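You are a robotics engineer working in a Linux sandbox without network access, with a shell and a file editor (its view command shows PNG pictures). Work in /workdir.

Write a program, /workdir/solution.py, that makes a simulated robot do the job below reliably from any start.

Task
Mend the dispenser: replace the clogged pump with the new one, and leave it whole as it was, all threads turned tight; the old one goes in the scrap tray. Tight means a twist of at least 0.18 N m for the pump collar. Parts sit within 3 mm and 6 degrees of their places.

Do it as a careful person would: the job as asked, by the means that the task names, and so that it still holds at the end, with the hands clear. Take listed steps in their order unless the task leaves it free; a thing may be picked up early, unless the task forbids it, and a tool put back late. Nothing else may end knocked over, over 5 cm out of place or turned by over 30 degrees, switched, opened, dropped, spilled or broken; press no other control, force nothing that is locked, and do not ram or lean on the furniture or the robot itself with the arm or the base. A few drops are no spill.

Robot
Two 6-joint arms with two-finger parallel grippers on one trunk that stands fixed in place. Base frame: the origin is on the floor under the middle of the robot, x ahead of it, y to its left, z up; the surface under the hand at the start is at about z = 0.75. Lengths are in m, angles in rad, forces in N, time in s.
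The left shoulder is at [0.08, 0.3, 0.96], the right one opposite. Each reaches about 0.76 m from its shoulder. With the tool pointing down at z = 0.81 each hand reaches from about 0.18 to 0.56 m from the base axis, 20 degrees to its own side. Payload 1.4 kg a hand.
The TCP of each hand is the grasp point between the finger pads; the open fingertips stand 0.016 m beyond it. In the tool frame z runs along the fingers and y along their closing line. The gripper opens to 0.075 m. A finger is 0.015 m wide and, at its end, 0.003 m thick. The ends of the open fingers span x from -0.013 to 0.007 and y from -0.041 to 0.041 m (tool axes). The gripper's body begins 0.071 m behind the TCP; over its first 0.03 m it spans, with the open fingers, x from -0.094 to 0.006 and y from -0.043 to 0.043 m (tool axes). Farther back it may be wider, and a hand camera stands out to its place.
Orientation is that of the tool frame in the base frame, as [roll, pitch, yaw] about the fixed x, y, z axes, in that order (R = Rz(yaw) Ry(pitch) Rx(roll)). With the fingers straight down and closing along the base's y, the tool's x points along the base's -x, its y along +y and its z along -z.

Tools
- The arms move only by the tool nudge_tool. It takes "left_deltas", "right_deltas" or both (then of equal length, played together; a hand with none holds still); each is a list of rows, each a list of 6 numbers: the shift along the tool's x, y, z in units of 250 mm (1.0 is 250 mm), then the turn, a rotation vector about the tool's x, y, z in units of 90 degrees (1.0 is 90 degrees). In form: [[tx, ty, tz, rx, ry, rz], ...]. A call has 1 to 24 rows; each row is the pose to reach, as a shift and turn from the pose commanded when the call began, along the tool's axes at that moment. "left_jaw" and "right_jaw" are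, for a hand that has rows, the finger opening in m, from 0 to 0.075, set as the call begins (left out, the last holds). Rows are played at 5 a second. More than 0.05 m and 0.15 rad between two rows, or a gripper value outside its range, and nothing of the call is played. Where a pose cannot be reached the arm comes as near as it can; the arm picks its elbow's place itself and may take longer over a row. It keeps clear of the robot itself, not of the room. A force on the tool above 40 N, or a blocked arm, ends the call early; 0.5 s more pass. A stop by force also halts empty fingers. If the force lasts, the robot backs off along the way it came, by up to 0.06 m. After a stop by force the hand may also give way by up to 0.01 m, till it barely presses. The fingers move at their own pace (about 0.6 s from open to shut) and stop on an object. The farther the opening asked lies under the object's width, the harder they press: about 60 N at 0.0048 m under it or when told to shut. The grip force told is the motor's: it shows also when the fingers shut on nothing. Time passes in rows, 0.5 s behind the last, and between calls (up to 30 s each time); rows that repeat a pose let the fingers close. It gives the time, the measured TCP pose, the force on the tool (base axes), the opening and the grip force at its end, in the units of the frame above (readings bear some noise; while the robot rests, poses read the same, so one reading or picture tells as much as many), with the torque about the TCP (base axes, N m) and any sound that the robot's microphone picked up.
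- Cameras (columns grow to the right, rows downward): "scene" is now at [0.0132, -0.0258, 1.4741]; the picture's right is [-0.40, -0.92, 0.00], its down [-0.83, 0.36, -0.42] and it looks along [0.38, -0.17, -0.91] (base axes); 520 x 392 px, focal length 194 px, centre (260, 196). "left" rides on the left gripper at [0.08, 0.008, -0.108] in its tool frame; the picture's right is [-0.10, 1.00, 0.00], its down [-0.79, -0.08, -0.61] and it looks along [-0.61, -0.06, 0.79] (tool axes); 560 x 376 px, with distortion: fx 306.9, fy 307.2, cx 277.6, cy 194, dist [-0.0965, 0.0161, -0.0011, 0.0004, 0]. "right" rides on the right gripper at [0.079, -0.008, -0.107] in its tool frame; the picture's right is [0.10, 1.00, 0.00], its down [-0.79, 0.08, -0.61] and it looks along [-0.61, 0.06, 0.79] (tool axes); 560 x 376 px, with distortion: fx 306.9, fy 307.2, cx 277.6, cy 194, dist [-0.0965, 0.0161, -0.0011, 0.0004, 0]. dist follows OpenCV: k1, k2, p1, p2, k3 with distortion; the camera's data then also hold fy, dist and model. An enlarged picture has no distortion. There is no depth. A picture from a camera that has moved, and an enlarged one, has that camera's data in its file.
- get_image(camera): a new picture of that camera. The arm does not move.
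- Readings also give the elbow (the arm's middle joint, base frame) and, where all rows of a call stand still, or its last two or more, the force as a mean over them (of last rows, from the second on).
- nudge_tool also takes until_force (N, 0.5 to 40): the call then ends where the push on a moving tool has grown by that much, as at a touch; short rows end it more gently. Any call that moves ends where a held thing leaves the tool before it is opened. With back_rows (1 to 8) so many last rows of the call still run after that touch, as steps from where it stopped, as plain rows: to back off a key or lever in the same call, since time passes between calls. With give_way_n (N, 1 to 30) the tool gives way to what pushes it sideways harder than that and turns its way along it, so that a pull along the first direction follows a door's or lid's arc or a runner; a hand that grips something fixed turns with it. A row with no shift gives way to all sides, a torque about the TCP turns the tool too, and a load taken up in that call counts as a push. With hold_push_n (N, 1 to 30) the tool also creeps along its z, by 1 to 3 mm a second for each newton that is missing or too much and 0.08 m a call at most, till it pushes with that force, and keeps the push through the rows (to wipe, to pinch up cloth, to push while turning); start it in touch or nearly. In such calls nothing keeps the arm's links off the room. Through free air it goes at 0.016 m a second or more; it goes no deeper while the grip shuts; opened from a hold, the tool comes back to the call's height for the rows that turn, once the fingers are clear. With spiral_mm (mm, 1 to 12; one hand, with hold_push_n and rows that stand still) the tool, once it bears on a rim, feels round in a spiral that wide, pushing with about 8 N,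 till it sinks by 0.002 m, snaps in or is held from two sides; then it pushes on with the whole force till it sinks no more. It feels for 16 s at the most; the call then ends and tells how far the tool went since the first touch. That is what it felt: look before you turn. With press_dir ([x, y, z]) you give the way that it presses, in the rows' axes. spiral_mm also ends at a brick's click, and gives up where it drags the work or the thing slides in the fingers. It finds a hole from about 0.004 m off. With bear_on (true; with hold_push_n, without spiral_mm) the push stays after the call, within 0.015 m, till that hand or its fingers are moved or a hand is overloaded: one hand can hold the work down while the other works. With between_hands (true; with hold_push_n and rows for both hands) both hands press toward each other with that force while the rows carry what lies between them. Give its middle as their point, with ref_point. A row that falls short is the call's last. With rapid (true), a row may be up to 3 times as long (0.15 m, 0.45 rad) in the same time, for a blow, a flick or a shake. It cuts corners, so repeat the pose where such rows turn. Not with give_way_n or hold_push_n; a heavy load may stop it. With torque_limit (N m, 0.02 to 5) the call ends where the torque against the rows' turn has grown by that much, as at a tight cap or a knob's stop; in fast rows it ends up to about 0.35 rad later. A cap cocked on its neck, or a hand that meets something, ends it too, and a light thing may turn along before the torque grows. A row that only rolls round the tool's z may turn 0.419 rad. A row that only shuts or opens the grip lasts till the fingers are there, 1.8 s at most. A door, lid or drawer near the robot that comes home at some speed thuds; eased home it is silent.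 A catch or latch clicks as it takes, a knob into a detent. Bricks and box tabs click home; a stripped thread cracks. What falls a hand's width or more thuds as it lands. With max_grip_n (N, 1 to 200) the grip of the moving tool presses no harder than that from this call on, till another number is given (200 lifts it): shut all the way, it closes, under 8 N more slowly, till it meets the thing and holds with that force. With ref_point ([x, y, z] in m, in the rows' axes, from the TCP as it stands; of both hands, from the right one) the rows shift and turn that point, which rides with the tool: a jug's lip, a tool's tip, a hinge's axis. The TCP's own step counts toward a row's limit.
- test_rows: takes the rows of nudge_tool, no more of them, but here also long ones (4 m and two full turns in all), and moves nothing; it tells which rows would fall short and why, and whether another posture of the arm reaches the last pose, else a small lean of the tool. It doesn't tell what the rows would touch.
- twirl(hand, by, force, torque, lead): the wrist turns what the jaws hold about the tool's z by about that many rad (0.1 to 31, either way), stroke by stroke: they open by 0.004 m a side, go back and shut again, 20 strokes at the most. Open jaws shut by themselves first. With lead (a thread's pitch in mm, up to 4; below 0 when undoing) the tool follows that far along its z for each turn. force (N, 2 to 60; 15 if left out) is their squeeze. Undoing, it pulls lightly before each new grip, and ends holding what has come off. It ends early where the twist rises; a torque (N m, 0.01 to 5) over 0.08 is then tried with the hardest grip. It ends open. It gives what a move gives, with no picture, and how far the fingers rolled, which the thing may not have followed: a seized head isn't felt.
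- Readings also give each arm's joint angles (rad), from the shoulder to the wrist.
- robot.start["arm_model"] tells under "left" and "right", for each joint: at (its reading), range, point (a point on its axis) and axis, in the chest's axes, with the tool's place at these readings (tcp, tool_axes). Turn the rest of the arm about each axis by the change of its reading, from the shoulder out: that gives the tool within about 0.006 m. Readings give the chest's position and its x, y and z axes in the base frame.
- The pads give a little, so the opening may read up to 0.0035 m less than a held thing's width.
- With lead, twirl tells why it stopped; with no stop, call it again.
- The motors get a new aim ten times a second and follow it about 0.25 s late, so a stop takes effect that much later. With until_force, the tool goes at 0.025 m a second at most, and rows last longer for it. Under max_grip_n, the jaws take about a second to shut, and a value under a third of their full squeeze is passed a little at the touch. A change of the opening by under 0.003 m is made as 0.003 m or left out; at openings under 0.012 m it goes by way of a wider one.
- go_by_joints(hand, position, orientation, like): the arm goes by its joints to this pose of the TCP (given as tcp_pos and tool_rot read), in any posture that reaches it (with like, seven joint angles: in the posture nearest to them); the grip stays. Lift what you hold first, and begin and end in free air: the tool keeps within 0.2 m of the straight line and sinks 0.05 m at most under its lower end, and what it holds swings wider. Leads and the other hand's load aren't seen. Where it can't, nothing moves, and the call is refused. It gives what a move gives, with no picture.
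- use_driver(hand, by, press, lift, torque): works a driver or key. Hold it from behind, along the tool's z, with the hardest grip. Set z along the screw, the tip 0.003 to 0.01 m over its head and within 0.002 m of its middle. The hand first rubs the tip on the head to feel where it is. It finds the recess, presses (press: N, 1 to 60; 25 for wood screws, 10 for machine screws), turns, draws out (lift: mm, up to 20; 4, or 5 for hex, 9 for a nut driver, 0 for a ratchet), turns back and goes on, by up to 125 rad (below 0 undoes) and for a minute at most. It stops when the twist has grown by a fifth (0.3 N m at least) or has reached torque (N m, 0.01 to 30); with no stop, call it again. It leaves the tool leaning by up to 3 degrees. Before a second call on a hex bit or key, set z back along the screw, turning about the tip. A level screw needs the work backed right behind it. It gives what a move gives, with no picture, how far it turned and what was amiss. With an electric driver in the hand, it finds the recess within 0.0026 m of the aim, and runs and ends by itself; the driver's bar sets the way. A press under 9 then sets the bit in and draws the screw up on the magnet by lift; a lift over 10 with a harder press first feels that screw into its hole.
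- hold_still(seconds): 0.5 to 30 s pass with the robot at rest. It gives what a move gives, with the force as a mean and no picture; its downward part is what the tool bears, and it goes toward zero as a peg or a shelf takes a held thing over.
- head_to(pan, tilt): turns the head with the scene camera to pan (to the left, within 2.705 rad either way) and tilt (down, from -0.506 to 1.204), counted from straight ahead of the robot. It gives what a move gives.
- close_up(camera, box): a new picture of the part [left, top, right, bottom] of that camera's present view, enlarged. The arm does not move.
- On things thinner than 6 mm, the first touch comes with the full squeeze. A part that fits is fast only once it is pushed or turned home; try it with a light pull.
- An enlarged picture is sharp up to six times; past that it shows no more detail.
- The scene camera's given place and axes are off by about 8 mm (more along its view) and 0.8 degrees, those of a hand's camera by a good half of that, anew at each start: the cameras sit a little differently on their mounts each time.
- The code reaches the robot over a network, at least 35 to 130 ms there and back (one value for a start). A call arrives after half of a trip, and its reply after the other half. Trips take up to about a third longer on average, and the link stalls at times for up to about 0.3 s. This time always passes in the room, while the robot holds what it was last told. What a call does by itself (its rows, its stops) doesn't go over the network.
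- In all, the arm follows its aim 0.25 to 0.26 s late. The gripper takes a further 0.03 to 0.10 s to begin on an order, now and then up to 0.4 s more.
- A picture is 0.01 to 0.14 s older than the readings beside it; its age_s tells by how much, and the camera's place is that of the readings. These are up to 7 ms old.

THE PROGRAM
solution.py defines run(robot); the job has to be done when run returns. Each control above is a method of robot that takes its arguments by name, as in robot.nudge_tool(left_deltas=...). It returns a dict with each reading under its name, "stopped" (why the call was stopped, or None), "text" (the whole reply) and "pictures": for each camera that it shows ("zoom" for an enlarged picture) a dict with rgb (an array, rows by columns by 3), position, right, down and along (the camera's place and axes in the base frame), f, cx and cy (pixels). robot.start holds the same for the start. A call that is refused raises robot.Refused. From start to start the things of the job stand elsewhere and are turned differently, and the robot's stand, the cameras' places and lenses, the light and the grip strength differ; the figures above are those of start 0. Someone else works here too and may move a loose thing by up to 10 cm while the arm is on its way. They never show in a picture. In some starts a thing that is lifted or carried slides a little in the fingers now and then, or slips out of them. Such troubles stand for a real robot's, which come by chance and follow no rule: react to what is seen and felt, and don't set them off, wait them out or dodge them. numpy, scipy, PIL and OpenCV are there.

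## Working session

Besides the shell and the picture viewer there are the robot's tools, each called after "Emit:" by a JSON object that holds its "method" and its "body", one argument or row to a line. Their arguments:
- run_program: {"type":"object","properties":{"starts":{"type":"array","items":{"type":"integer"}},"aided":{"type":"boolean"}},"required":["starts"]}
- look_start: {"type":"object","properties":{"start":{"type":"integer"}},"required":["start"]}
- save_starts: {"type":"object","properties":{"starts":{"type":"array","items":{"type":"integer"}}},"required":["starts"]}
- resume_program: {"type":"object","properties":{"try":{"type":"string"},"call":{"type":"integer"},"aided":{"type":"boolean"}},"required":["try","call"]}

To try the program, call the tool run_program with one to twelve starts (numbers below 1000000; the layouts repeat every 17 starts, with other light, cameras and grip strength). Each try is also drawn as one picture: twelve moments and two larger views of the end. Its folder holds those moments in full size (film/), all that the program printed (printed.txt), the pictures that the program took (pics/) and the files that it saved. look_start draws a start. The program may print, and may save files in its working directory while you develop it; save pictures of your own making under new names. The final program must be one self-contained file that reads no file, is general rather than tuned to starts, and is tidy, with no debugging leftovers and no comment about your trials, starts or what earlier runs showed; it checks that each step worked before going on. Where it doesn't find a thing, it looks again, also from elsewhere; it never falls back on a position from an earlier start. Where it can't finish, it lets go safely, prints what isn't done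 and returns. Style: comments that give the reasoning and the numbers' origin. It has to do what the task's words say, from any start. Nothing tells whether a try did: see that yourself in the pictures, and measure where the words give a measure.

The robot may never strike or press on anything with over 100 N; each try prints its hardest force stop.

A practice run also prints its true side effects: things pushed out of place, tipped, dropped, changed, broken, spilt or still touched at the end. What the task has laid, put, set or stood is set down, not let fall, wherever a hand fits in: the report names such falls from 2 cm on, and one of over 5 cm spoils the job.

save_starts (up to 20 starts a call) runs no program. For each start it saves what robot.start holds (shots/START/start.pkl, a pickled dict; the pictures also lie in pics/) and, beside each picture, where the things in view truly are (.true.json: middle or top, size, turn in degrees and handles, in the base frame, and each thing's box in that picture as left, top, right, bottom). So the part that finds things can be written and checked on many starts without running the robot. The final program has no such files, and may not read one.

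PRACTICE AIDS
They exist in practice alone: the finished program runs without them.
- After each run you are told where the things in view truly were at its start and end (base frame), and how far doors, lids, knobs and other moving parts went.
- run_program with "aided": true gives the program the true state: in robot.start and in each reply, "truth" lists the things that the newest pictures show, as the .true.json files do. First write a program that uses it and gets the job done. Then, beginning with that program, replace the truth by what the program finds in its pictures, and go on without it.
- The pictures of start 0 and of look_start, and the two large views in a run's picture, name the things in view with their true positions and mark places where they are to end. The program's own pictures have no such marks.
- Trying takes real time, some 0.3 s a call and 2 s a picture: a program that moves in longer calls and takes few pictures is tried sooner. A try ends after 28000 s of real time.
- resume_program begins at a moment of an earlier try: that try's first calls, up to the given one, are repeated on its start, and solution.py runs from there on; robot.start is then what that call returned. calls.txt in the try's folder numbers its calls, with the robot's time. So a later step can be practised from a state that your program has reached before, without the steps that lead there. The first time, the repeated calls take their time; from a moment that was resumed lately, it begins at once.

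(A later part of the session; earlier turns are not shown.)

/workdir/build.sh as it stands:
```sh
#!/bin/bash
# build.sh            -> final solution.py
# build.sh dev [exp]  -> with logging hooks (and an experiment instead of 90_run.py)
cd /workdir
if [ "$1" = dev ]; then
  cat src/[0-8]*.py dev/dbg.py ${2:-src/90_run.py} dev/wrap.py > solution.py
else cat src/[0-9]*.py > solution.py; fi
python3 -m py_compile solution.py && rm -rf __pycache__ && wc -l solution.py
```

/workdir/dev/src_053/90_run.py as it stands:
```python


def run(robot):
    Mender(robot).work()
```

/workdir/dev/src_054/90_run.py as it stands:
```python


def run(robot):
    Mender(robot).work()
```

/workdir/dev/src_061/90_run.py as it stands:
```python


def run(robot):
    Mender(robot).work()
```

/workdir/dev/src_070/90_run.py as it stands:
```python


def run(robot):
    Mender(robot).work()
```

```bash
cd /workdir && cp -r src dev/src_072 && ./build.sh && sed -n 1,420p solution.py
```

```text
2399 solution.py
"""Replaces the clogged pump of a soap dispenser.

Cover, head and collar come off, the old pump goes into the scrap tray, and the
new pump, collar, head and cover go on. The arms are soft and their readings are
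off by up to 2 cm, while the parts fit to about a millimetre. So every grip and
every fit is led by pictures, and one filter keeps what they have shown.

Lengths are in m, angles in rad and forces in N, unless a comment says otherwise.
A frame is a 4 x 4 matrix.
"""

from collections import Counter, namedtuple
from contextlib import contextmanager, suppress
from itertools import islice

import cv2
import numpy as np
from scipy.spatial import ConvexHull
from scipy.spatial.transform import Rotation

MM = 0.001
DEG = np.pi / 180
UP = np.array([0.0, 0.0, 1.0])
TABLE_Z = 0.75
HANDS = ("left", "right")


class Trouble(Exception):
    """A step did not work and could not be made to."""


class NoRoom(Trouble):
    """None of the ways to do a step is free."""


# ---------------------------------------------------------------- geometry

def rotation(vector):
    return cv2.Rodrigues(np.asarray(vector, float))[0]


def rotation_vector(R):
    return Rotation.from_matrix(R).as_rotvec()


def frame(R=np.eye(3), p=(0, 0, 0)):
    T = np.eye(4)
    T[:3, :3], T[:3, 3] = R, p
    return T


def tip(angle):
    return frame(rotation([0, angle, 0]))


def shift(x=0.0, y=0.0, z=0.0):
    return frame(p=(x, y, z))


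def spin(angle):
    return frame(rotation(angle * UP))


def twist(x):
    """The frame shifted by x[:3] and turned by the rotation vector x[3:]."""
    return frame(rotation(x[3:6]), x[:3])


def untwist(T):
    return np.r_[T[:3, 3], rotation_vector(T[:3, :3])]


def inv(T):
    return frame(T[:3, :3].T, -T[:3, :3].T @ T[:3, 3])


def apply(T, points):
    return np.asarray(points) @ T[:3, :3].T + T[:3, 3]


def norm(v):
    return np.linalg.norm(v, axis=-1)


def wrap(angle, period=2 * np.pi):
    return (angle + period / 2) % period - period / 2


def square_up(M):
    """The rotation nearest to axes that were told with few digits."""
    u, _, vt = np.linalg.svd(M)
    return u @ vt


def toward(angle):
    return np.array([np.cos(angle), np.sin(angle), 0.0])


def bearing(v):
    return np.arctan2(v[1], v[0])


def yaw_of(T):
    return bearing(T[:3, 0])


def tilt_of(T):
    return np.arccos(np.clip(T[2, 2], -1, 1))


def standing(xy, yaw=0.0, z=TABLE_Z):
    return frame(rotation(yaw * UP), (xy[0], xy[1], z))


def tool(position, heading, lean=0.0, roll=0.0):
    """Fingers down, their tips then swung by `lean` toward `heading`, and by `roll` sideways.

    They close across the heading, and the camera is behind them."""
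    return frame(rotation(heading * UP) @ rotation([roll, 0, 0]) @ rotation([0, np.pi - lean, 0]), position)


def angles_of(T):
    """The heading, lean and roll of a tool frame."""
    heading, roll, pitch = Rotation.from_matrix(T[:3, :3] * [-1, 1, -1]).as_euler("ZXY")
    return heading, -pitch, roll


def back(T, distance):
    """A tool frame drawn back along its fingers."""
    return T @ shift(z=-distance)


class Chain:
    """One arm's six joints, from the model in robot.start."""

    JOINTS = [0, 1, 3, 4, 5, 6]  # the third of the seven that are told is fixed
    STIFFNESS = np.array([75, 75, 75, 10, 10, 10.0])  # N m / rad: the joints' torque over their lag

    def __init__(self, model, chest):
        pick = lambda key: np.array(model[key], float)[self.JOINTS]
        self.zero, self.limits = pick("at"), pick("range")
        self.points = pick("point") + chest
        self.axes = pick("axis") / norm(pick("axis"))[:, None]
        self.tcp = frame(square_up(np.array(model["tool_axes"]).T), np.array(model["tcp"]) + chest)
        self.base = self.points[0]

    def forward(self, q):
        """Tool frame, joint places and the Jacobian about the TCP."""
        T, points, axes = np.eye(4), [], []
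        for point, axis, turn in zip(self.points, self.axes, q - self.zero):
            points.append(apply(T, point))
            axes.append(T[:3, :3] @ axis)
            R = rotation(axis * turn)
            T = T @ frame(R, point - R @ point)
        T, points, axes = T @ self.tcp, np.array(points), np.array(axes)
        return T, points, np.vstack([np.cross(axes, T[:3, 3] - points).T, axes.T])

    def solve(self, goal, q=None):
        """Joint angles for a tool frame, and by how much (m) they miss it."""
        if q is None:  # begin with the shoulder facing the wrist and the wrist at the goal's lean
            swing = bearing(apply(goal, [-0.05, 0, -0.2]) - self.base)
            heading, lean, _ = angles_of(goal)
            turn = wrap(heading - swing)
            q = self.zero + [-swing, 0, 0, -lean * np.cos(turn), 0, turn * np.cos(lean)]
        lever = np.repeat([1, 0.2], 3)  # turns count at about the hand's length
        for _ in range(40):
            T, _, J = self.forward(q)
            miss = lever * np.r_[goal[:3, 3] - T[:3, 3], rotation_vector(goal[:3, :3] @ T[:3, :3].T)]
            J = lever[:, None] * J
            step = np.linalg.solve(J.T @ J + 1e-4 * np.eye(6), J.T @ miss)
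            last, q = q, np.clip(q + step * min(1, 0.4 / (np.abs(step).max() + 1e-9)), *self.limits.T)
            if np.abs(q - last).max() < 5e-4:
                break
        return q, norm(miss)

    def ease(self, q, miss):
        """How far (rad) the joints stay from their ends, and the elbow from all but straight."""
        return min((q - self.limits[:, 0]).min(), (self.limits[:, 1] - q).min(), q[2] - 0.55) - 10 * miss

    def softness(self, goal):
        """How far (m) the tool gives way up or down for each newton."""
        levers = self.forward(self.solve(goal)[0])[2][2]
        return levers @ (levers / self.STIFFNESS)

    def ahead(self, position):
        """The heading that points away from the shoulder: there the wrist's roll is at its middle."""
        return bearing(np.asarray(position)[:2] - self.base[:2])

    def line(self, a, b, pace):
        """Tool frames from a to b, at most `pace` metres apart, turning the way the wrist can."""
        ends = np.array([np.r_[T[:3, 3], angles_of(T)] for T in (a, b)])
        ends[:, 3] = [self.ahead(end) + wrap(end[3] - self.ahead(end)) for end in ends]
        way = ends[1] - ends[0]
        n = int(max(norm(way[:3]) / pace, np.abs(way[3:]).sum() / min(0.14, 8 * pace))) + 1  # rows turn 0.15 at most
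        return [tool(step[:3], *step[3:]) for step in np.linspace(*ends, n + 1)[1:]]


# ------------------------------------------------------------------ shapes
# Every thing is a few convex solids. Sizes are in mm, measured in enlarged
# pictures; z runs up from each thing's own foot.

class Solid:
    """The convex hull of some rings of points.

    colour: what its inside looks like (see likeness); creases: rings that show
    as an edge also within the outline; clear: it hides nothing; weight: how
    far its edges are trusted."""

    def __init__(self, rings, colour=None, creases=(), clear=False, weight=1.0):
        self.points = np.concatenate(rings)
        self.colour, self.clear, self.weight = colour, clear, weight
        ends = np.cumsum([0] + [len(r) for r in rings])
        self.loops = [np.arange(ends[k], ends[k + 1]) for k in creases]
        faces = ConvexHull(self.points).equations
        self.faces = faces[np.unique(faces.round(4), axis=0, return_index=True)[1]]
        self.middle = self.points.mean(0)
        self.radius = norm(self.points - self.middle).max()
        # Points on and just under its skin, a centimetre apart, stand for it as an obstacle.
        low, high = self.points.min(0), self.points.max(0)
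        grid = lattice(*[np.linspace(a, b, int((b - a) / 0.01) + 2) for a, b in zip(low, high)]).reshape(-1, 3)
        self.skin = np.vstack([self.points, grid[np.abs(self.outside(grid) + 3 * MM) < 4 * MM]])

    def outside(self, points):
        """About how far points lie outside of it."""
        return (points @ self.faces[:, :3].T + self.faces[:, 3]).max(1)

    def gap(self, T, points):
        """How near the points come to it when it lies at T, up to 5 cm."""
        near = points[norm(points - apply(T, self.middle)) < self.radius + 0.05]
        return self.outside(apply(inv(T), near)).min(initial=0.05)

    def hides(self, eye, points, margin):
        """Which points it hides from the eye, when shrunk by the margin."""
        rays = points - eye
        near = norm(np.cross(rays, self.middle - eye)) < (self.radius + abs(margin)) * norm(rays)
        slope = rays[near] @ self.faces[:, :3].T
        with np.errstate(divide="ignore", invalid="ignore"):
            t = -(self.faces[:, :3] @ eye + self.faces[:, 3] + margin) / slope
        enter = np.where(slope < 0, t, 0).max(1, initial=0)
        near[near] = enter < np.where(slope > 0, t, 1).min(1, initial=1)
        return near


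def lattice(*axes):
    return np.stack(np.meshgrid(*axes, indexing="ij"), -1)


def ring(z, half_x, half_y, radius, n=8):
    """A level rectangle with rounded corners, or a circle."""
    if radius >= half_x:
        angle = (np.arange(4 * n) + 0.5) * np.pi / 2 / n
    else:
        angle = (np.linspace(0, np.pi / 2, n) + np.arange(4)[:, None] * np.pi / 2).ravel()
    x = np.repeat([1, -1, -1, 1], n) * (half_x - radius) + radius * np.cos(angle)
    y = np.repeat([1, 1, -1, -1], n) * (half_y - radius) + radius * np.sin(angle)
    return np.c_[x, y, np.full(4 * n, z)] * MM


def lathe(*profile, x=0, **looks):
    """A round solid from (z, radius) pairs."""
    return Solid([ring(z, r, r, r, 10) + [x * MM, 0, 0] for z, r in profile], **looks)


def slab(*profile, **looks):
    """A solid from (z, half x, half y, corner radius) sections."""
    return Solid([ring(*section) for section in profile], **looks)


def box(xs, ys, zs, **looks):
    corners = [(xs[0], ys[0]), (xs[1], ys[0]), (xs[1], ys[1]), (xs[0], ys[1])]
    return Solid([np.array([(x, y, z) for x, y in corners]) * MM for z in zs], **looks)


def finger(side):
    """A finger as it shows, in the tool frame at zero opening: (z, inner y, outer y, back x)."""
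    sections = ((16, 0, 3.05, -4.8), (-9.9, 0.58, 7.6, -27.5), (-48, 1.73, 23.5, -54), (-63, 2, 25, -80))
    rings = [np.array([(6, y0, z), (6, y1, z), (x, min(y1, y0 + 3), z), (x, y0, z)]) * [MM, side * MM, MM]
             for z, y0, y1, x in sections]
    return [Solid(rings[k:k + 2], "black") for k in range(3)]


def finger_bulk(side):
    """A finger as it bumps into things: its hollow back counts as filled. (z, outer y, back x)."""
    return Solid([np.array([(6, 0, z), (6, y, z), (x, y, z), (x, 0, z)]) * [MM, side * MM, MM]
                  for z, y, x in ((16, 3, -5), (-50, 25, -90), (-63, 25, -90))])


FINGERS = {side: finger(side) for side in (-1, 1)}
FINGER_BULK = {side: finger_bulk(side) for side in (-1, 1)}
# The rack that the fingers ride on, the body with the wrist, and the camera.
PALM = [box((-94, 6), (-43, 43), (-85, -63)), lathe((-85, 30), (-140, 30), x=-44),
        box((67, 93), (-13, 13), (-121, -90))]
# The wrist's two motors, about the axis that the hand rolls on.
WRIST = [box((-82, 30), (-35, 35), (-200, -130)), box((-45, 35), (-60, 60), (-265, -200))]
ROLL_AXIS = shift(x=-0.044)
# Dip tube, body, flange, boss and stem.
PUMP = [lathe((0, 2.4), (62, 2.4)), lathe((62, 3.5), (70, 8.5), (100, 8.5)),
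        lathe((100, 13.5), (103.2, 13.5), creases=[1]), lathe((103.2, 7), (113.4, 7), (115, 5.9)),
        lathe((115, 4.3), (134.4, 4.3), (136, 3.2))]
NOZZLE = Solid([ring(z, 3.6 - bevel, 5.85 - bevel, 1, 3) - [0, 13.85 * MM, 0]
                for z, bevel in ((13.9, 1), (14.9, 0), (19.2, 0), (20.2, 1))], creases=[2])
SHAPES = {
    # Body, the ring that takes the cover, the neck and its mouth.
    "bottle": [slab((0, 27, 27, 8), (2, 29, 29, 10), (92.5, 29, 29, 10), (95, 27.7, 27.7, 13), colour="teal"),
               lathe((95, 23.8), (101.6, 23.8), (102.5, 22.8), weight=0.5),
               lathe((102, 14), (121, 14), weight=0.5), lathe((120.9, 10), (121.1, 10), weight=0.5)],
    "cover": [lathe((0, 27), (78, 27), clear=True, creases=[1], weight=0.6)],
    "head": [lathe((-0.4, 11.1), (20.4, 11.1), (22, 9.7), creases=[2]), NOZZLE],
    # Body, and the rims of its two holes.
    "collar": [lathe((0, 19), (19.5, 19), (21, 18.2), creases=[2], weight=0.6),
               *(lathe((z - 0.1, r), (z + 0.1, r), weight=0.6, clear=True) for z, r in ((21, 8), (0, 14.6)))],
    "old pump": PUMP,
    "new pump": PUMP,
    "spares": [slab((0, 51.4, 51.4, 8), (16, 55, 55, 9), colour="green"),
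               box((-21.8, 21.8), (-21.8, 21.8), (3, 86), creases=[1], weight=0.4)],  # the block with the new pump
    "scrap": [slab((0, 91.7, 56.7, 8), (17, 95, 60, 10), (18, 94.5, 59.5, 10), colour="red", creases=[1],
                   clear=True)],
}
# Height (m) of each part's foot over the bottle's foot in the whole dispenser, and of the spare over its tray's.
SEAT = {"old pump": 0.021, "new pump": 0.021, "collar": 0.107, "head": 0.143, "cover": 0.095}
SPARE_SEAT = 0.008
SCRAP_FLOOR = 0.004
PUMP_LYING = 83.6 * DEG  # from upright, when it lies on its flange and the end of its tube
PUMP_ON_RIM = 100 * DEG  # with its tube over a tray's rim
HEAD_ROLL = 23 * DEG  # on its side, the head rolls till its nozzle touches the table


def hand_bulk(T, opening):
    """(solid, frame) pairs of a hand."""
    return [(FINGER_BULK[side], T @ shift(y=side * opening / 2)) for side in (-1, 1)] + [(s, T) for s in PALM]


def wrist_bulk(T, q):
    return [(solid, T @ ROLL_AXIS @ spin(-q[-1])) for solid in WRIST]


def skin(bulk):
    return np.vstack([np.zeros((0, 3))] + [apply(T, solid.skin) for solid, T in bulk])


def behind(bulk, eye, points, margin):
    """Which points some (solid, frame) pairs hide from the eye, when grown by the margin."""
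    return np.any([solid.hides(apply(inv(T), eye), apply(inv(T), points), -margin) for solid, T in bulk], 0)


def bulk_at(name, T):
    return [(solid, T) for solid in SHAPES[name]]


def waist(name):
    """The frame on a thing's axis, half way up."""
    return shift(z=max(solid.points[:, 2].max() for solid in SHAPES[name]) / 2)


def resting(name, T):
    """The frame T raised or lowered so that the thing touches the table."""
    return shift(z=TABLE_Z - skin(bulk_at(name, T))[:, 2].min()) @ T


def tumbled(T):
    return tilt_of(T) > 45 * DEG


def rest_tilts(name):
    """The tilts in which a thing can rest on the table, the handiest first."""
    return [PUMP_LYING] if "pump" in name else [0.0] if name == "bottle" else [0.0, np.pi / 2, np.pi]


def lying_in_scrap(x, y, turn):
    """The frame, in the tray's, of a pump that lies with its middle over (x, y); that is 9 mm off the floor."""
    return shift(x, y, SCRAP_FLOOR + 0.009) @ spin(turn) @ tip(PUMP_LYING) @ inv(waist("old pump"))


def attitudes(name):
    """The ways in which a part can come to rest after a fall, each as a turned frame."""
    for tilt in rest_tilts(name) + [PUMP_ON_RIM] * ("pump" in name):
        lying = 0 < tilt < np.pi
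        rolls = (HEAD_ROLL, np.pi - HEAD_ROLL) if lying and name == "head" else (0,)
        for heading in range(0, 360, 15 if "pump" in name else 30) if lying or name == "head" else (0,):
            yield from (spin(heading * DEG) @ tip(tilt) @ spin(roll) for roll in rolls)

# ------------------------------------------------------------------ vision
# Things are found by laying their outlines on the edges in a picture.

def soft(x):
    return 1 / (1 + np.exp(-np.clip(x, -30, 30)))


def likeness(colour, rgb):
    """0 to 1. Ratios of channels are used as they hold in light and in shadow."""
    r, g, b = np.moveaxis(rgb + 4.0, -1, 0)
    rg, gb = np.log(r / g), np.log(g / b)
    if colour == "teal":  # in its own shadow it is lit by the table, and takes on some of that colour
        dark = soft((45 - r) / 6)
        return (soft((0.24 + 0.07 * dark - np.abs(gb - rg - 0.48 - 0.07 * dark)) / 0.04)
                * soft((0.62 + 0.3 * dark - gb) / 0.06) * soft((0.24 - rg) / 0.04))
    if colour == "green":
        return soft((-rg - 0.15) / 0.06) * soft((gb - 0.4) / 0.06)
    if colour == "red":
        return soft((rg - 0.55) / 0.08) * soft((0.55 - gb) / 0.08)
    if colour == "wood":
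        return soft((rg - 0.1) / 0.04) * soft((0.8 - rg) / 0.05) * soft((gb - 0.65) / 0.08)
    return soft((85 - r) / 10) * soft((0.6 - gb) / 0.1)  # black


class View:
    """A picture without distortion, and the camera frame that was told with it."""

    def __init__(self, picture):
        rgb = np.ascontiguousarray(picture["rgb"])
        self.f = picture["f"]
        self.centre = np.array([picture["cx"], picture["cy"]]) - 0.5  # told from the pixel's corner
        self.size = np.array(rgb.shape[1::-1])
        if "dist" in picture:
            matrix = lambda fy: np.array([[self.f, 0, self.centre[0]], [0, fy, self.centre[1]], [0, 0, 1]])
            maps = cv2.initUndistortRectifyMap(matrix(picture["fy"]), np.array(picture["dist"], float), None,
                                               matrix(self.f), rgb.shape[1::-1], cv2.CV_32FC1)
            rgb = cv2.remap(rgb, *maps, cv2.INTER_CUBIC, borderMode=cv2.BORDER_REPLICATE)
        self.rgb = rgb
        self.smooth = cv2.GaussianBlur(rgb.astype(np.float32), (0, 0), 0.7)
```

```bash
cd /workdir && sed -n 420,900p solution.py
```

```text
        self.smooth = cv2.GaussianBlur(rgb.astype(np.float32), (0, 0), 0.7)
        self.told = frame(square_up(np.c_[picture["right"], picture["down"], picture["along"]]), picture["position"])
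        self.half = cv2.GaussianBlur(cv2.resize(rgb, None, fx=0.5, fy=0.5, interpolation=cv2.INTER_AREA)
                                     .astype(np.float32), (0, 0), 0.6)
        self.slopes = [cv2.Sobel(self.half, -1, *d) / 8 / (self.half.mean(2, keepdims=True) + 25)
                       for d in ((1, 0), (0, 1))]
        self.maps = {}

    def pixels(self, points):
        return self.centre + self.f * points[..., :2] / np.maximum(points[..., 2:], 1e-3)

    def holds(self, pixels, margin=2):
        return ((pixels >= margin) & (pixels < self.size - 1 - margin)).all(-1)

    def colours(self, pixels):
        pixels = pixels.astype(np.float32)
        return cv2.remap(self.smooth, pixels[..., 0], pixels[..., 1], cv2.INTER_LINEAR,
                         borderMode=cv2.BORDER_REPLICATE)

    def edge_map(self, colour, way):
        """At half size: how well an edge with its outward normal at way * 22.5 degrees suits each pixel."""
        way = way if colour else way % 8
        if (colour, way) not in self.maps:
            (gx, gy), (c, s, _) = self.slopes, toward(way * np.pi / 8)
            edge = np.maximum(norm(c * gx + s * gy) - 1.2 * norm(c * gy - s * gx), 0)
            edge = edge / (edge + 0.05)
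            if colour:
                if colour not in self.maps:
                    self.maps[colour] = likeness(colour, self.half).astype(np.float32)
                beside = lambda k: cv2.warpAffine(self.maps[colour], np.float32([[1, 0, -k * c], [0, 1, -k * s]]),
                                                  edge.shape[::-1], borderMode=cv2.BORDER_REPLICATE)
                edge = 1.5 * edge * (0.15 + 0.85 * beside(-1.5)) * (1 - 0.7 * beside(1.5))
            edge = cv2.GaussianBlur(cv2.dilate(edge.astype(np.float32), np.ones((2, 2), np.uint8)), (0, 0), 0.7)
            self.maps[colour, way] = edge - 0.6 * cv2.blur(edge, (13, 13))  # clutter counts for less
        return self.maps[colour, way]


def outline(view, solid, T, gap):
    """Points of a solid's outline and creases, `gap` pixels apart: (points, normals, is crease)."""
    corners = apply(T, solid.points)
    found = [(np.zeros((0, 3)), np.zeros((0, 2)), np.zeros(0, bool))]
    if corners[:, 2].min() > 0.01:
        pixels = view.pixels(corners)
        hull = cv2.convexHull(pixels.astype(np.float32), returnPoints=False)[:, 0]
        for loop in [hull] + solid.loops:
            i, j = loop, np.roll(loop, -1)
            side = pixels[j] - pixels[i]
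            length = norm(side) * (loop is hull or ~(np.isin(i, hull) & np.isin(j, hull)))
            run = np.r_[0, np.cumsum(length)]
            at = np.arange(gap / 2, run[-1], max(gap, run[-1] / 400))
            k = np.searchsorted(run, at, side="right") - 1
            t = (at - run[k]) / length[k]
            t = (t * corners[i[k], 2] / (t * corners[i[k], 2] + (1 - t) * corners[j[k], 2]))[:, None]
            normals = side[k, ::-1] * [1, -1] / length[k, None]
            normals *= np.sign((normals * (pixels[i[k]] - pixels[loop].mean(0))).sum(1))[:, None]
            found.append((solid.points[i[k]] * (1 - t) + solid.points[j[k]] * t, normals,
                          np.full(len(k), loop is not hull)))
    return [np.concatenate(column) for column in zip(*found)]


class Marks:
    """The outline points that can be seen of all things, with the frames (camera axes) as given.

    bodies: {name: solids}; screens: (solid, frame) pairs that only hide."""

    def __init__(self, view, bodies, frames, screens, gap=5, border=2):
        self.view, rows = view, []
        for name, solids in bodies.items():
            for solid in solids:
                points, normals, crease = outline(view, solid, frames[name], gap)
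                seen = view.holds(view.pixels(apply(frames[name], points)), border)
                rows += [(name, solid, *row) for row in zip(points[seen], normals[seen], crease[seen])]
        column = lambda k, *shape: np.array([row[k] for row in rows]).reshape(len(rows), *shape)
        self.owner, self.solid, self.crease = column(0), column(1), column(4).astype(bool)
        self.points, self.normals = column(2, 3), column(3, 2)
        placed, seen = self.placed(frames), np.ones(len(rows), bool)
        hiders = [(solid, frames[name]) for name in bodies for solid in bodies[name] if not solid.clear]
        # An outline must not hide itself, and the hands' shapes are known only to 2 mm.
        for k, (solid, T) in enumerate(hiders + screens):
            margin = -2 * MM if k >= len(hiders) else 0.3 * MM
            seen[seen] = ~solid.hides(inv(T)[:3, 3], apply(inv(T), placed[seen]), margin)
        for key in ("owner", "solid", "crease", "points", "normals"):
            setattr(self, key, getattr(self, key)[seen])
        self.weight = np.array([solid.weight for solid in self.solid])
        self.colour = np.array([None if c else s.colour for s, c in zip(self.solid, self.crease)], object)

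    def placed(self, frames):
        placed = np.zeros_like(self.points)
        for name in np.unique(self.owner):
            placed[self.owner == name] = apply(frames[name], self.points[self.owner == name])
        return placed

    def pixels(self, frames):
        return self.view.pixels(self.placed(frames))

    def edges(self, frames, reach):
        """The likeliest edge along each normal: its pixel, and its strength from 0 to 1."""
        start, normals = self.pixels(frames), self.normals[:, None]
        steps = np.arange(-reach - 4.0, reach + 5)
        line = start[:, None] + steps[:, None] * normals
        rgb = np.mean([self.view.colours(line + k * normals[..., ::-1] * [-1, 1]) for k in (-1.5, 0, 1.5)], 0)
        slope = norm(rgb[:, 4:-2] - rgb[:, 2:-4])
        score = slope / (slope + 0.1 * (rgb[:, 3:-3].mean(2) + 25))
        for colour in set(self.colour) - {None}:
            like = likeness(colour, rgb[self.colour == colour])
            suits = (0.05 + 0.95 * like[:, :-6]) * (1 - 0.6 * like[:, 6:])
            # Colour tells which edge is meant. Close by it counts for less, as a glossy rim turns grey.
            score[self.colour == colour] *= np.maximum(suits, 0.5 if reach <= 3 else 0)
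        peak = np.pad((slope[:, 1:-1] >= slope[:, :-2]) & (slope[:, 1:-1] > slope[:, 2:]), ((0, 0), (1, 1)))
        score, steps = score * peak * self.view.holds(line[:, 3:-3]), steps[3:-3]
        k = np.clip((score * np.exp(-0.5 * (steps / reach) ** 2)).argmax(1), 1, len(steps) - 2)
        before, at, after = (slope[np.arange(len(k)), k + d] for d in (-1, 0, 1))
        offset = steps[k] + np.clip(0.5 * (before - after) / np.minimum(before - 2 * at + after, -1e-6), -1, 1)
        return start + offset[:, None] * self.normals, score[np.arange(len(k)), k]


def slopes(function, x):
    """A function's value and its Jacobian."""
    value = function(x)
    return value, np.stack([(function(x + 1e-4 * e) - value) / 1e-4 for e in np.eye(len(x))], -1)


class Fit:
    """Lays bodies on a picture's edges.

    scene(z) gives the bodies' frames and the screens, in camera axes; z is
    scaled so that what was known before the picture is 0 +- 1."""

    def __init__(self, view, bodies, scene, z, reaches=(6, 4, 3, 2)):
        self.view, self.z, self.covariance, self.score = view, z, np.eye(len(z)), -np.inf
        self.found, self.share, self.gain = 0.0, dict.fromkeys(bodies, 0.0), dict.fromkeys(bodies, 0.0)
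        for reach in reaches:
            frames, screens = scene(z)
            marks = Marks(view, bodies, frames, screens)
            if len(marks.points) < 8:
                return
            edges, strength = marks.edges(frames, reach)
            miss, J = slopes(lambda z: ((marks.pixels(scene(z)[0]) - edges) * marks.normals).sum(1), z)
            step = np.zeros(len(z))
            # Ever tighter robust weights let stray edges drop out. Neighbouring
            # points err together, so each counts as good to about two pixels.
            for width in np.maximum(reach / np.array([1, 2, 3, 3, 3]), 0.7):
                weight = strength ** 2 * marks.weight / (1 + ((miss + J @ step) / width) ** 2) ** 2 / (1 + width) ** 2
                information = J.T @ (J * weight[:, None]) + np.eye(len(z))
                step = -np.linalg.solve(information, J.T @ (weight * miss) + z)
            z = z + step
        good = (np.abs(miss + J @ step) < 1.3) & (strength > 0.25)
        self.z, self.covariance, self.marks, self.good = z, np.linalg.inv(information), marks, good
        gains = (good * strength - 0.2) * marks.weight  # chance gives about 0.2 a point
        self.score = gains.sum() - 0.5 * z @ z
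        self.found = np.average(good, weights=marks.weight)  # the share of the outlines that lies on edges
        for name in np.unique(marks.owner):
            mine = marks.owner == name
            self.share[name], self.gain[name] = np.average(good[mine], weights=marks.weight[mine]), gains[mine].sum()


def guesses(view, bodies, scene, z, keep=3):
    """Starts for a Fit: the outlines slid, scaled and turned as far as z's doubt allows."""
    frames, screens = scene(z)
    marks = Marks(view, bodies, frames, screens, gap=6, border=-30)
    if len(marks.points) < 8:
        return []
    start, J = slopes(lambda z: marks.pixels(scene(z)[0]), z)
    middle = start.mean(0)
    arms = start - middle
    reach = int(np.clip(1.6 * norm(J.mean(0)).max(), 2, 90))  # 3.2 sigma, in half-size pixels
    size = np.sqrt((arms ** 2).sum(1).mean())
    ranges = []
    for field in (arms, arms[:, ::-1] * [-1, 1]):  # growing, turning; steps move the outline by 3 pixels
        sigma = norm(np.einsum("ni,nik->k", field, J)) / (arms ** 2).sum()
        n = min(int(2.5 * sigma * size / 3 + 0.5), 3)
        ranges.append(np.arange(-n, n + 1) * max(3 / size, 2.5 * sigma / 3.5))
    pad, padded, maps = 3 * reach + 40, {}, []
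    for colour, normal in zip(marks.colour, marks.normals):
        key = colour, int(round(bearing(normal) / (np.pi / 8))) % 16
        if key not in padded:
            padded[key] = np.pad(view.edge_map(*key), pad)
        maps.append(padded[key])
    peaks = []
    for grow in ranges[0]:
        for turn in ranges[1]:
            moved = start + grow * arms + turn * arms[:, ::-1] * [-1, 1]
            votes = np.zeros((2 * reach + 1, 2 * reach + 1), np.float32)
            for edge, weight, (i, j) in zip(maps, marks.weight, np.round(moved / 2 + 0.25).astype(int) + pad):
                patch = edge[max(j - reach, 0):j + reach + 1, max(i - reach, 0):i + reach + 1]
                if patch.shape == votes.shape:
                    votes += weight * patch
            for _ in range(2):
                j, i = np.unravel_index(votes.argmax(), votes.shape)
                peaks.append((votes[j, i], moved + 2 * np.array([i - reach, j - reach])))
                votes[max(j - 3, 0):j + 4, max(i - 3, 0):i + 4] = -np.inf
    goals, starts = [], []
    for _, goal in sorted(peaks, key=lambda peak: -peak[0]):
        if len(goals) < keep and all(norm(goal - other).mean() > 6 for other in goals):
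            goals.append(goal)
            guess, weight = z, 2 / len(goal)
            for _ in range(2):
                miss, J = slopes(lambda z: (marks.pixels(scene(z)[0]) - goal).ravel(), guess)
                guess = guess - np.linalg.solve(weight * J.T @ J + np.eye(len(z)), weight * J.T @ miss + guess)
            starts.append(guess)
    return starts


def best_fit(view, bodies, scene, n):
    zero = np.zeros(n)
    fits = [Fit(view, bodies, scene, z) for z in [zero] + guesses(view, bodies, scene, zero)]
    return max(fits, key=lambda fit: fit.score)


def nozzle_turn(view, T):
    """How far a head at T (camera axes) is to be turned to have its nozzle where the picture has it, or None.

    From some sides the nozzle is black on black, but its top has the very shade of the head's top next to it."""
    turns, across, along = np.arange(-180, 180, 2) * DEG, np.arange(-2, 3), np.arange(-18, -12)

    def colours(xs, ys, z):
        """For each turn, those at a patch of points (mm) of the head."""
        points = lattice(xs, ys, [z]).reshape(-1, 3) * MM
        return view.colours(view.pixels(np.array([apply(T @ spin(turn), points) for turn in turns])))

    def alike(xs, ys):
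        ratios = np.log((colours(xs, ys, 20) + 8) / (own + 8))
        shade = ratios.mean(2)
        return np.exp(-(shade / 0.25) ** 2 - (norm(ratios - shade[..., None]) / 0.1) ** 2).mean(1)

    own = np.median(colours(across, [-8, -7, -6], 22), 1, keepdims=True)
    votes = alike(across, along) * (1 - (2 * alike([-4.5, 4.5], along) + alike(across, [-22])) / 3)
    top, off = votes.max(), wrap(turns - turns[votes.argmax()])
    if top < max(0.35, 2 * votes[np.abs(off) > 30 * DEG].max()):
        return None
    return turns[votes.argmax()] + np.average(off, weights=np.maximum(votes - top / 2, 0))


def likely_places(view, eye, name):
    """Where on the table a thing of one colour may stand: that colour within its outline, bare wood round it.

    The wood tells the dispenser from its drawings on the leaflet."""
    solid = SHAPES[name][0]
    corners = solid.points[4::8]
    inside = solid.middle + np.vstack([k * (corners - solid.middle) for k in (0.4, 0.8)])
    foot = corners[:4] + np.sign(corners[:4]) * [0.015, 0.015, 0]
    around = np.vstack([foot + t * (np.roll(foot, 1, 0) - foot) for t in (0, 0.25, 0.5, 0.75)])
    places = lattice(np.arange(0.2, 0.72, 0.007), np.arange(-0.65, 0.65, 0.007), [TABLE_Z]).reshape(-1, 3)
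    looks = {colour: likeness(colour, view.smooth).astype(np.float32) for colour in (solid.colour, "wood")}

    def share(colour, points):
        pixels = view.pixels(apply(inv(eye), places[:, None] + points)).astype(np.float32)
        return cv2.remap(looks[colour], pixels[..., 0], pixels[..., 1], cv2.INTER_LINEAR).mean(1)

    yaws = np.arange(0, 180, 15) * DEG
    scores = np.array([share(solid.colour, apply(spin(yaw), inside)) * share("wood", apply(spin(yaw), around))
                       for yaw in yaws])
    least = max(0.1, scores.max() / 2)
    for _ in range(3):
        k, top = np.unravel_index(scores.argmax(), scores.shape)
        if scores[k, top] > least:
            yield standing(places[top], yaws[k])
        scores[:, norm(places - places[top]) < 0.05] = 0

# ------------------------------------------------------------------- world

def doubt(xy, z, tilt, yaw):
    """Standard deviations of a frame, from mm and degrees."""
    return np.array([xy * MM, xy * MM, z * MM, tilt * DEG, tilt * DEG, yaw * DEG])


class World:
    """A Kalman filter over where the hands, cameras and things truly are.

    The hands lie up to 20 mm and 7 degrees from their readings. That error is
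    kept as joint offsets, sag under the arm's weight, an offset of the tool and
    a small rest that holds only near the present posture. Each thing hangs on
    a parent (the room, a hand or another thing). Every picture improves all."""

    ARM_DOUBT = np.r_[np.array([0.8, 2.5, 2.5, 3, 1.5, 2.2]) * DEG, np.array([0.15, 0.15, 0.5, 1]) * DEG,
                      doubt(2.5, 5, 0.7, 0.7)]
    REST_DOUBT = doubt(1.5, 1.5, 0.45, 0.45)
    SEATED = doubt(0.1, 0.1, 0.1, 0.5)

    def __init__(self, start):
        chest = np.array(start["chest position"])
        self.chains = {h: Chain(start["arm_model"][h], chest) for h in HANDS}
        self.x, self.P, self.slots = np.zeros(0), np.zeros((0, 0)), {}
        self.things, self.mounts, self.readings, self.read, self.q, self.levers = {}, {}, start, {}, {}, {}
        self.reset("scene", np.r_[8 * MM, 8 * MM, 15 * MM, [0.8 * DEG] * 3])  # as the task gives it
        self.scene_told = np.eye(4)
        for hand in HANDS:
            self.reset(hand, self.ARM_DOUBT)
            self.reset(hand + " rest", self.REST_DOUBT)
        self.note(start)
        for name, y in (("scrap", -0.2), ("spares", 0.2), ("bottle", 0)):  # to be looked for ahead of the robot
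            self.lose(name, shift(0.45, y))
        for name in ("old pump", "collar", "head", "cover"):
            self.put(name, "bottle", shift(z=SEAT[name]), self.SEATED)
        self.put("new pump", "spares", shift(z=SPARE_SEAT), doubt(1, 0.5, 1, 1))
        self.told_mounts = {h: inv(self.read[h]) @ View(start["pictures"][h]).told for h in HANDS}
        for hand in HANDS:
            self.fit_mount(hand, View(start["pictures"][hand]))

    def reset(self, slot, sigma):
        if slot not in self.slots:
            self.slots[slot] = len(self.x) + np.arange(len(sigma))
            self.x, self.P = np.pad(self.x, (0, len(sigma))), np.pad(self.P, (0, len(sigma)))
        k = self.slots[slot]
        self.x[k], self.P[k], self.P[:, k] = 0, 0, 0
        self.P[k, k] = sigma ** 2

    def loosen(self, slot, sigma, axes=np.eye(4)):
        """Adds doubt; for a thing, `axes` (in its own frame) are those that it may have moved along and about."""
        R, k = axes[:3, :3], self.slots[slot]
        spread = np.block([[R, np.cross(axes[:3, 3], R.T).T], [0 * R, R]]) * sigma
        self.P[np.ix_(k, k)] += spread @ spread.T

    @contextmanager
    def supposing(self):
        """Whatever is put or taken in within this block is forgotten after it."""
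        known = dict(self.things), self.x.copy(), self.P.copy()
        try:
            yield
        finally:
            self.things, self.x, self.P = known

    def note(self, reply):
        """Takes in new readings. The rest of a hand's error fades as its joints move on."""
        if "left_tcp_pos" not in reply:
            return
        self.readings = reply
        for hand in HANDS:
            q = np.array(reply[hand + "_joint angles"])[Chain.JOINTS]
            travel = norm(q - self.q.get(hand, q))
            if travel > 0.004:  # more than the readings' noise
                keep, k = np.exp(-travel / 1.5 - 0.02), self.slots[hand + " rest"]
                self.x[k] *= keep
                self.P[k] *= keep
                self.P[:, k] *= keep
                self.loosen(hand + " rest", self.REST_DOUBT * np.sqrt(1 - keep ** 2))
            self.q[hand], self.levers[hand] = q, self.lever(hand, q)
            roll, pitch, yaw = reply[hand + "_tool_rot"]
            R = rotation([0, 0, yaw]) @ rotation([0, pitch, 0]) @ rotation([roll, 0, 0])
            self.read[hand] = frame(R, reply[hand + "_tcp_pos"])

    def lever(self, hand, q):
        """How the arm's error terms shift and turn the tool (base axes) in a posture."""
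        T, points, J = self.chains[hand].forward(q)
        # Rough link masses (kg), their middles and the joint that carries each.
        links = ((1.4, points[1:3].mean(0), 1), (1.0, points[2:4].mean(0), 2), (0.7, points[4], 3),
                 (0.8, apply(T, [-0.035, 0, -0.1]), 5))
        load = [sum(9.8 * mass * np.cross(middle - points[j], -UP) @ J[3:, j] for mass, middle, k in links if k >= j)
                for j in range(1, 5)]
        return np.hstack([J, J[:, 1:5] * load, np.kron(np.eye(2), T[:3, :3])])

    def width(self, hand):
        return self.readings[hand + "_width"]

    def pose(self, name, x=None):
        """The true frame of a hand or a thing."""
        x = self.x if x is None else x
        if name is None:
            return np.eye(4)
        if name in HANDS:
            error = self.levers[name] @ x[self.slots[name]] + x[self.slots[name + " rest"]]
            T = self.read[name]
            return frame(rotation(error[3:]) @ T[:3, :3], T[:3, 3] + error[:3])
        parent, T = self.things[name]
        return self.pose(parent, x) @ T @ twist(x[self.slots[name]])

    def place(self, name):
        return self.pose(name)[:3, 3]

    def height_doubt(self, name):
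        J = slopes(lambda x: self.pose(name, x)[2, 3], self.x)[1]
        return np.sqrt(J @ self.P @ J)

    def between(self, parent, name):
        return inv(self.pose(parent)) @ self.pose(name)

    def camera(self, name, x=None):
        x = self.x if x is None else x
        if name == "scene":
            return self.scene_told @ twist(x[self.slots["scene"]])
        return self.pose(name, x) @ self.mounts[name]

    def note_view(self, camera, view):
        """Takes in the camera frame that came with a picture; it has more digits than the readings."""
        if camera == "scene":
            self.scene_told = view.told
        else:
            self.read[camera] = view.told @ inv(self.told_mounts[camera])
        return view

    def as_read(self, hand, goal):
        """What the readings will say when the hand truly is at the goal."""
        q, _ = self.chains[hand].solve(goal, self.q[hand])
        for _ in range(2):
            keep = np.exp(-norm(q - self.q[hand]) / 1.5)
            error = self.lever(hand, q) @ self.x[self.slots[hand]] + keep * self.x[self.slots[hand + " rest"]]
            read = frame(rotation(-error[3:]) @ goal[:3, :3], goal[:3, 3] - error[:3])
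            q, _ = self.chains[hand].solve(read, q)
        return read

    def put(self, name, parent, T, sigma):
        """Hangs a thing on a parent, at T in the parent's frame. sigma is along and about the parent's axes."""
        self.things[name] = parent, T
        self.reset(name, np.zeros(6))
        self.loosen(name, sigma, waist(name) @ frame(T[:3, :3].T))

    def lose(self, name, T):
        """Keeps a thing out of sight and out of the way till it is found: under the floor where it last was."""
        self.put(name, None, standing(T[:3, 3], yaw_of(T), -1), doubt(0, 0, 0, 0))

    def rehang(self, name, parent, S=np.eye(4)):
        """Hangs a thing on another parent, where it is; or moved by S in its own frame."""
        k = self.slots[name]
        T, A = self.between(parent, name) @ S, np.eye(len(self.x))
        A[k] = slopes(lambda x: untwist(inv(self.pose(parent, x) @ T) @ self.pose(name, x) @ S), self.x)[1]
        self.things[name], self.x[k], self.P = (parent, T), 0, A @ self.P @ A.T

    def observe(self, function, sigma):
        """Takes in that function(state) is zero, give or take sigma."""
        miss, J = slopes(function, self.x)
        gain = self.P @ J.T @ np.linalg.inv(J @ self.P @ J.T + np.diag(np.square(sigma)))
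        self.x, self.P = self.x - gain @ miss, self.P - gain @ J @ self.P

    def rests(self, name, T):
        """Takes in that a thing rests on the table, as high and as tilted as the frame T."""
        self.rehang(name, None)
        self.loosen(name, doubt(1, 3, 2, 1), frame(T[:3, :3].T))
        self.observe(lambda x: (self.pose(name, x) - T)[2], [0.1 * DEG] * 3 + [0.2 * MM])

    def gripped(self, hand, name):
        """Takes in that the jaws have shut on a thing: its axis then lies midway between them."""
        self.rehang(name, hand)
        self.loosen(name, np.r_[0.5 * MM, 3 * MM, 0.5 * MM, 2 * DEG, DEG, 2 * DEG], self.between(name, hand))
        self.loosen(hand + " rest", doubt(0.7, 0.5, 0.2, 0.2))

        def skew(x):
            T = inv(self.pose(hand, x)) @ self.pose(name, x)
            axis, foot = T[:3, 2], T[:3, 3]
            square = np.sin(4 * np.arctan2(T[1, 0], T[1, 1])) / 4 if name == "bottle" else 0  # its sides are flat
            return np.r_[(foot - axis * (axis @ foot))[1], axis[1], square]

        self.observe(skew, [0.5 * MM, DEG, DEG])

    def shake(self, name, far):
        """Adds the doubt that a thing has moved by about `far` metres in the way that it is free to."""
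        parent, turn = self.parent(name), far / 0.04
        if parent in HANDS:  # it can slide and swing between the pads
            sigma = np.r_[far, 0.05 * far, far, 0.05 * turn, turn, 0.2 * turn]
            self.loosen(name, sigma, self.between(name, parent))
        elif parent is None:
            self.loosen(name, np.r_[far, far, 0, 0, 0, turn / 2], waist(name) @ frame(self.pose(name)[:3, :3].T))

    def parent(self, name):
        return self.things[name][0] if name in self.things else "lost"

    def root(self, name):
        """The thing that carries it on the table or in a hand; maybe itself."""
        return self.root(self.parent(name)) if self.parent(name) in self.things else name

    def held(self, hand):
        return next((name for name in self.things if self.parent(name) == hand), None)

    def bulk(self, name):
        """(solid, frame) pairs of a hand or a thing."""
        if name in HANDS:
            return hand_bulk(self.pose(name), self.width(name)) + wrist_bulk(self.pose(name), self.q[name])
        return bulk_at(name, self.pose(name))

    def skin(self, *names):
        return skin([pair for name in names for pair in self.bulk(name)])

    def family(self, name):
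        """A thing and all that sits on it."""
        return [name] + [n for child in self.things if self.parent(child) == name for n in self.family(child)]

    def finger_frames(self, hand, T):
        return {side: T @ shift(y=side * self.width(hand) / 2) for side in FINGERS}

    def fit_mount(self, hand, view):
        """Finds where a hand's camera sits from the fingers that it sees."""
        mount = self.told_mounts[hand]
```

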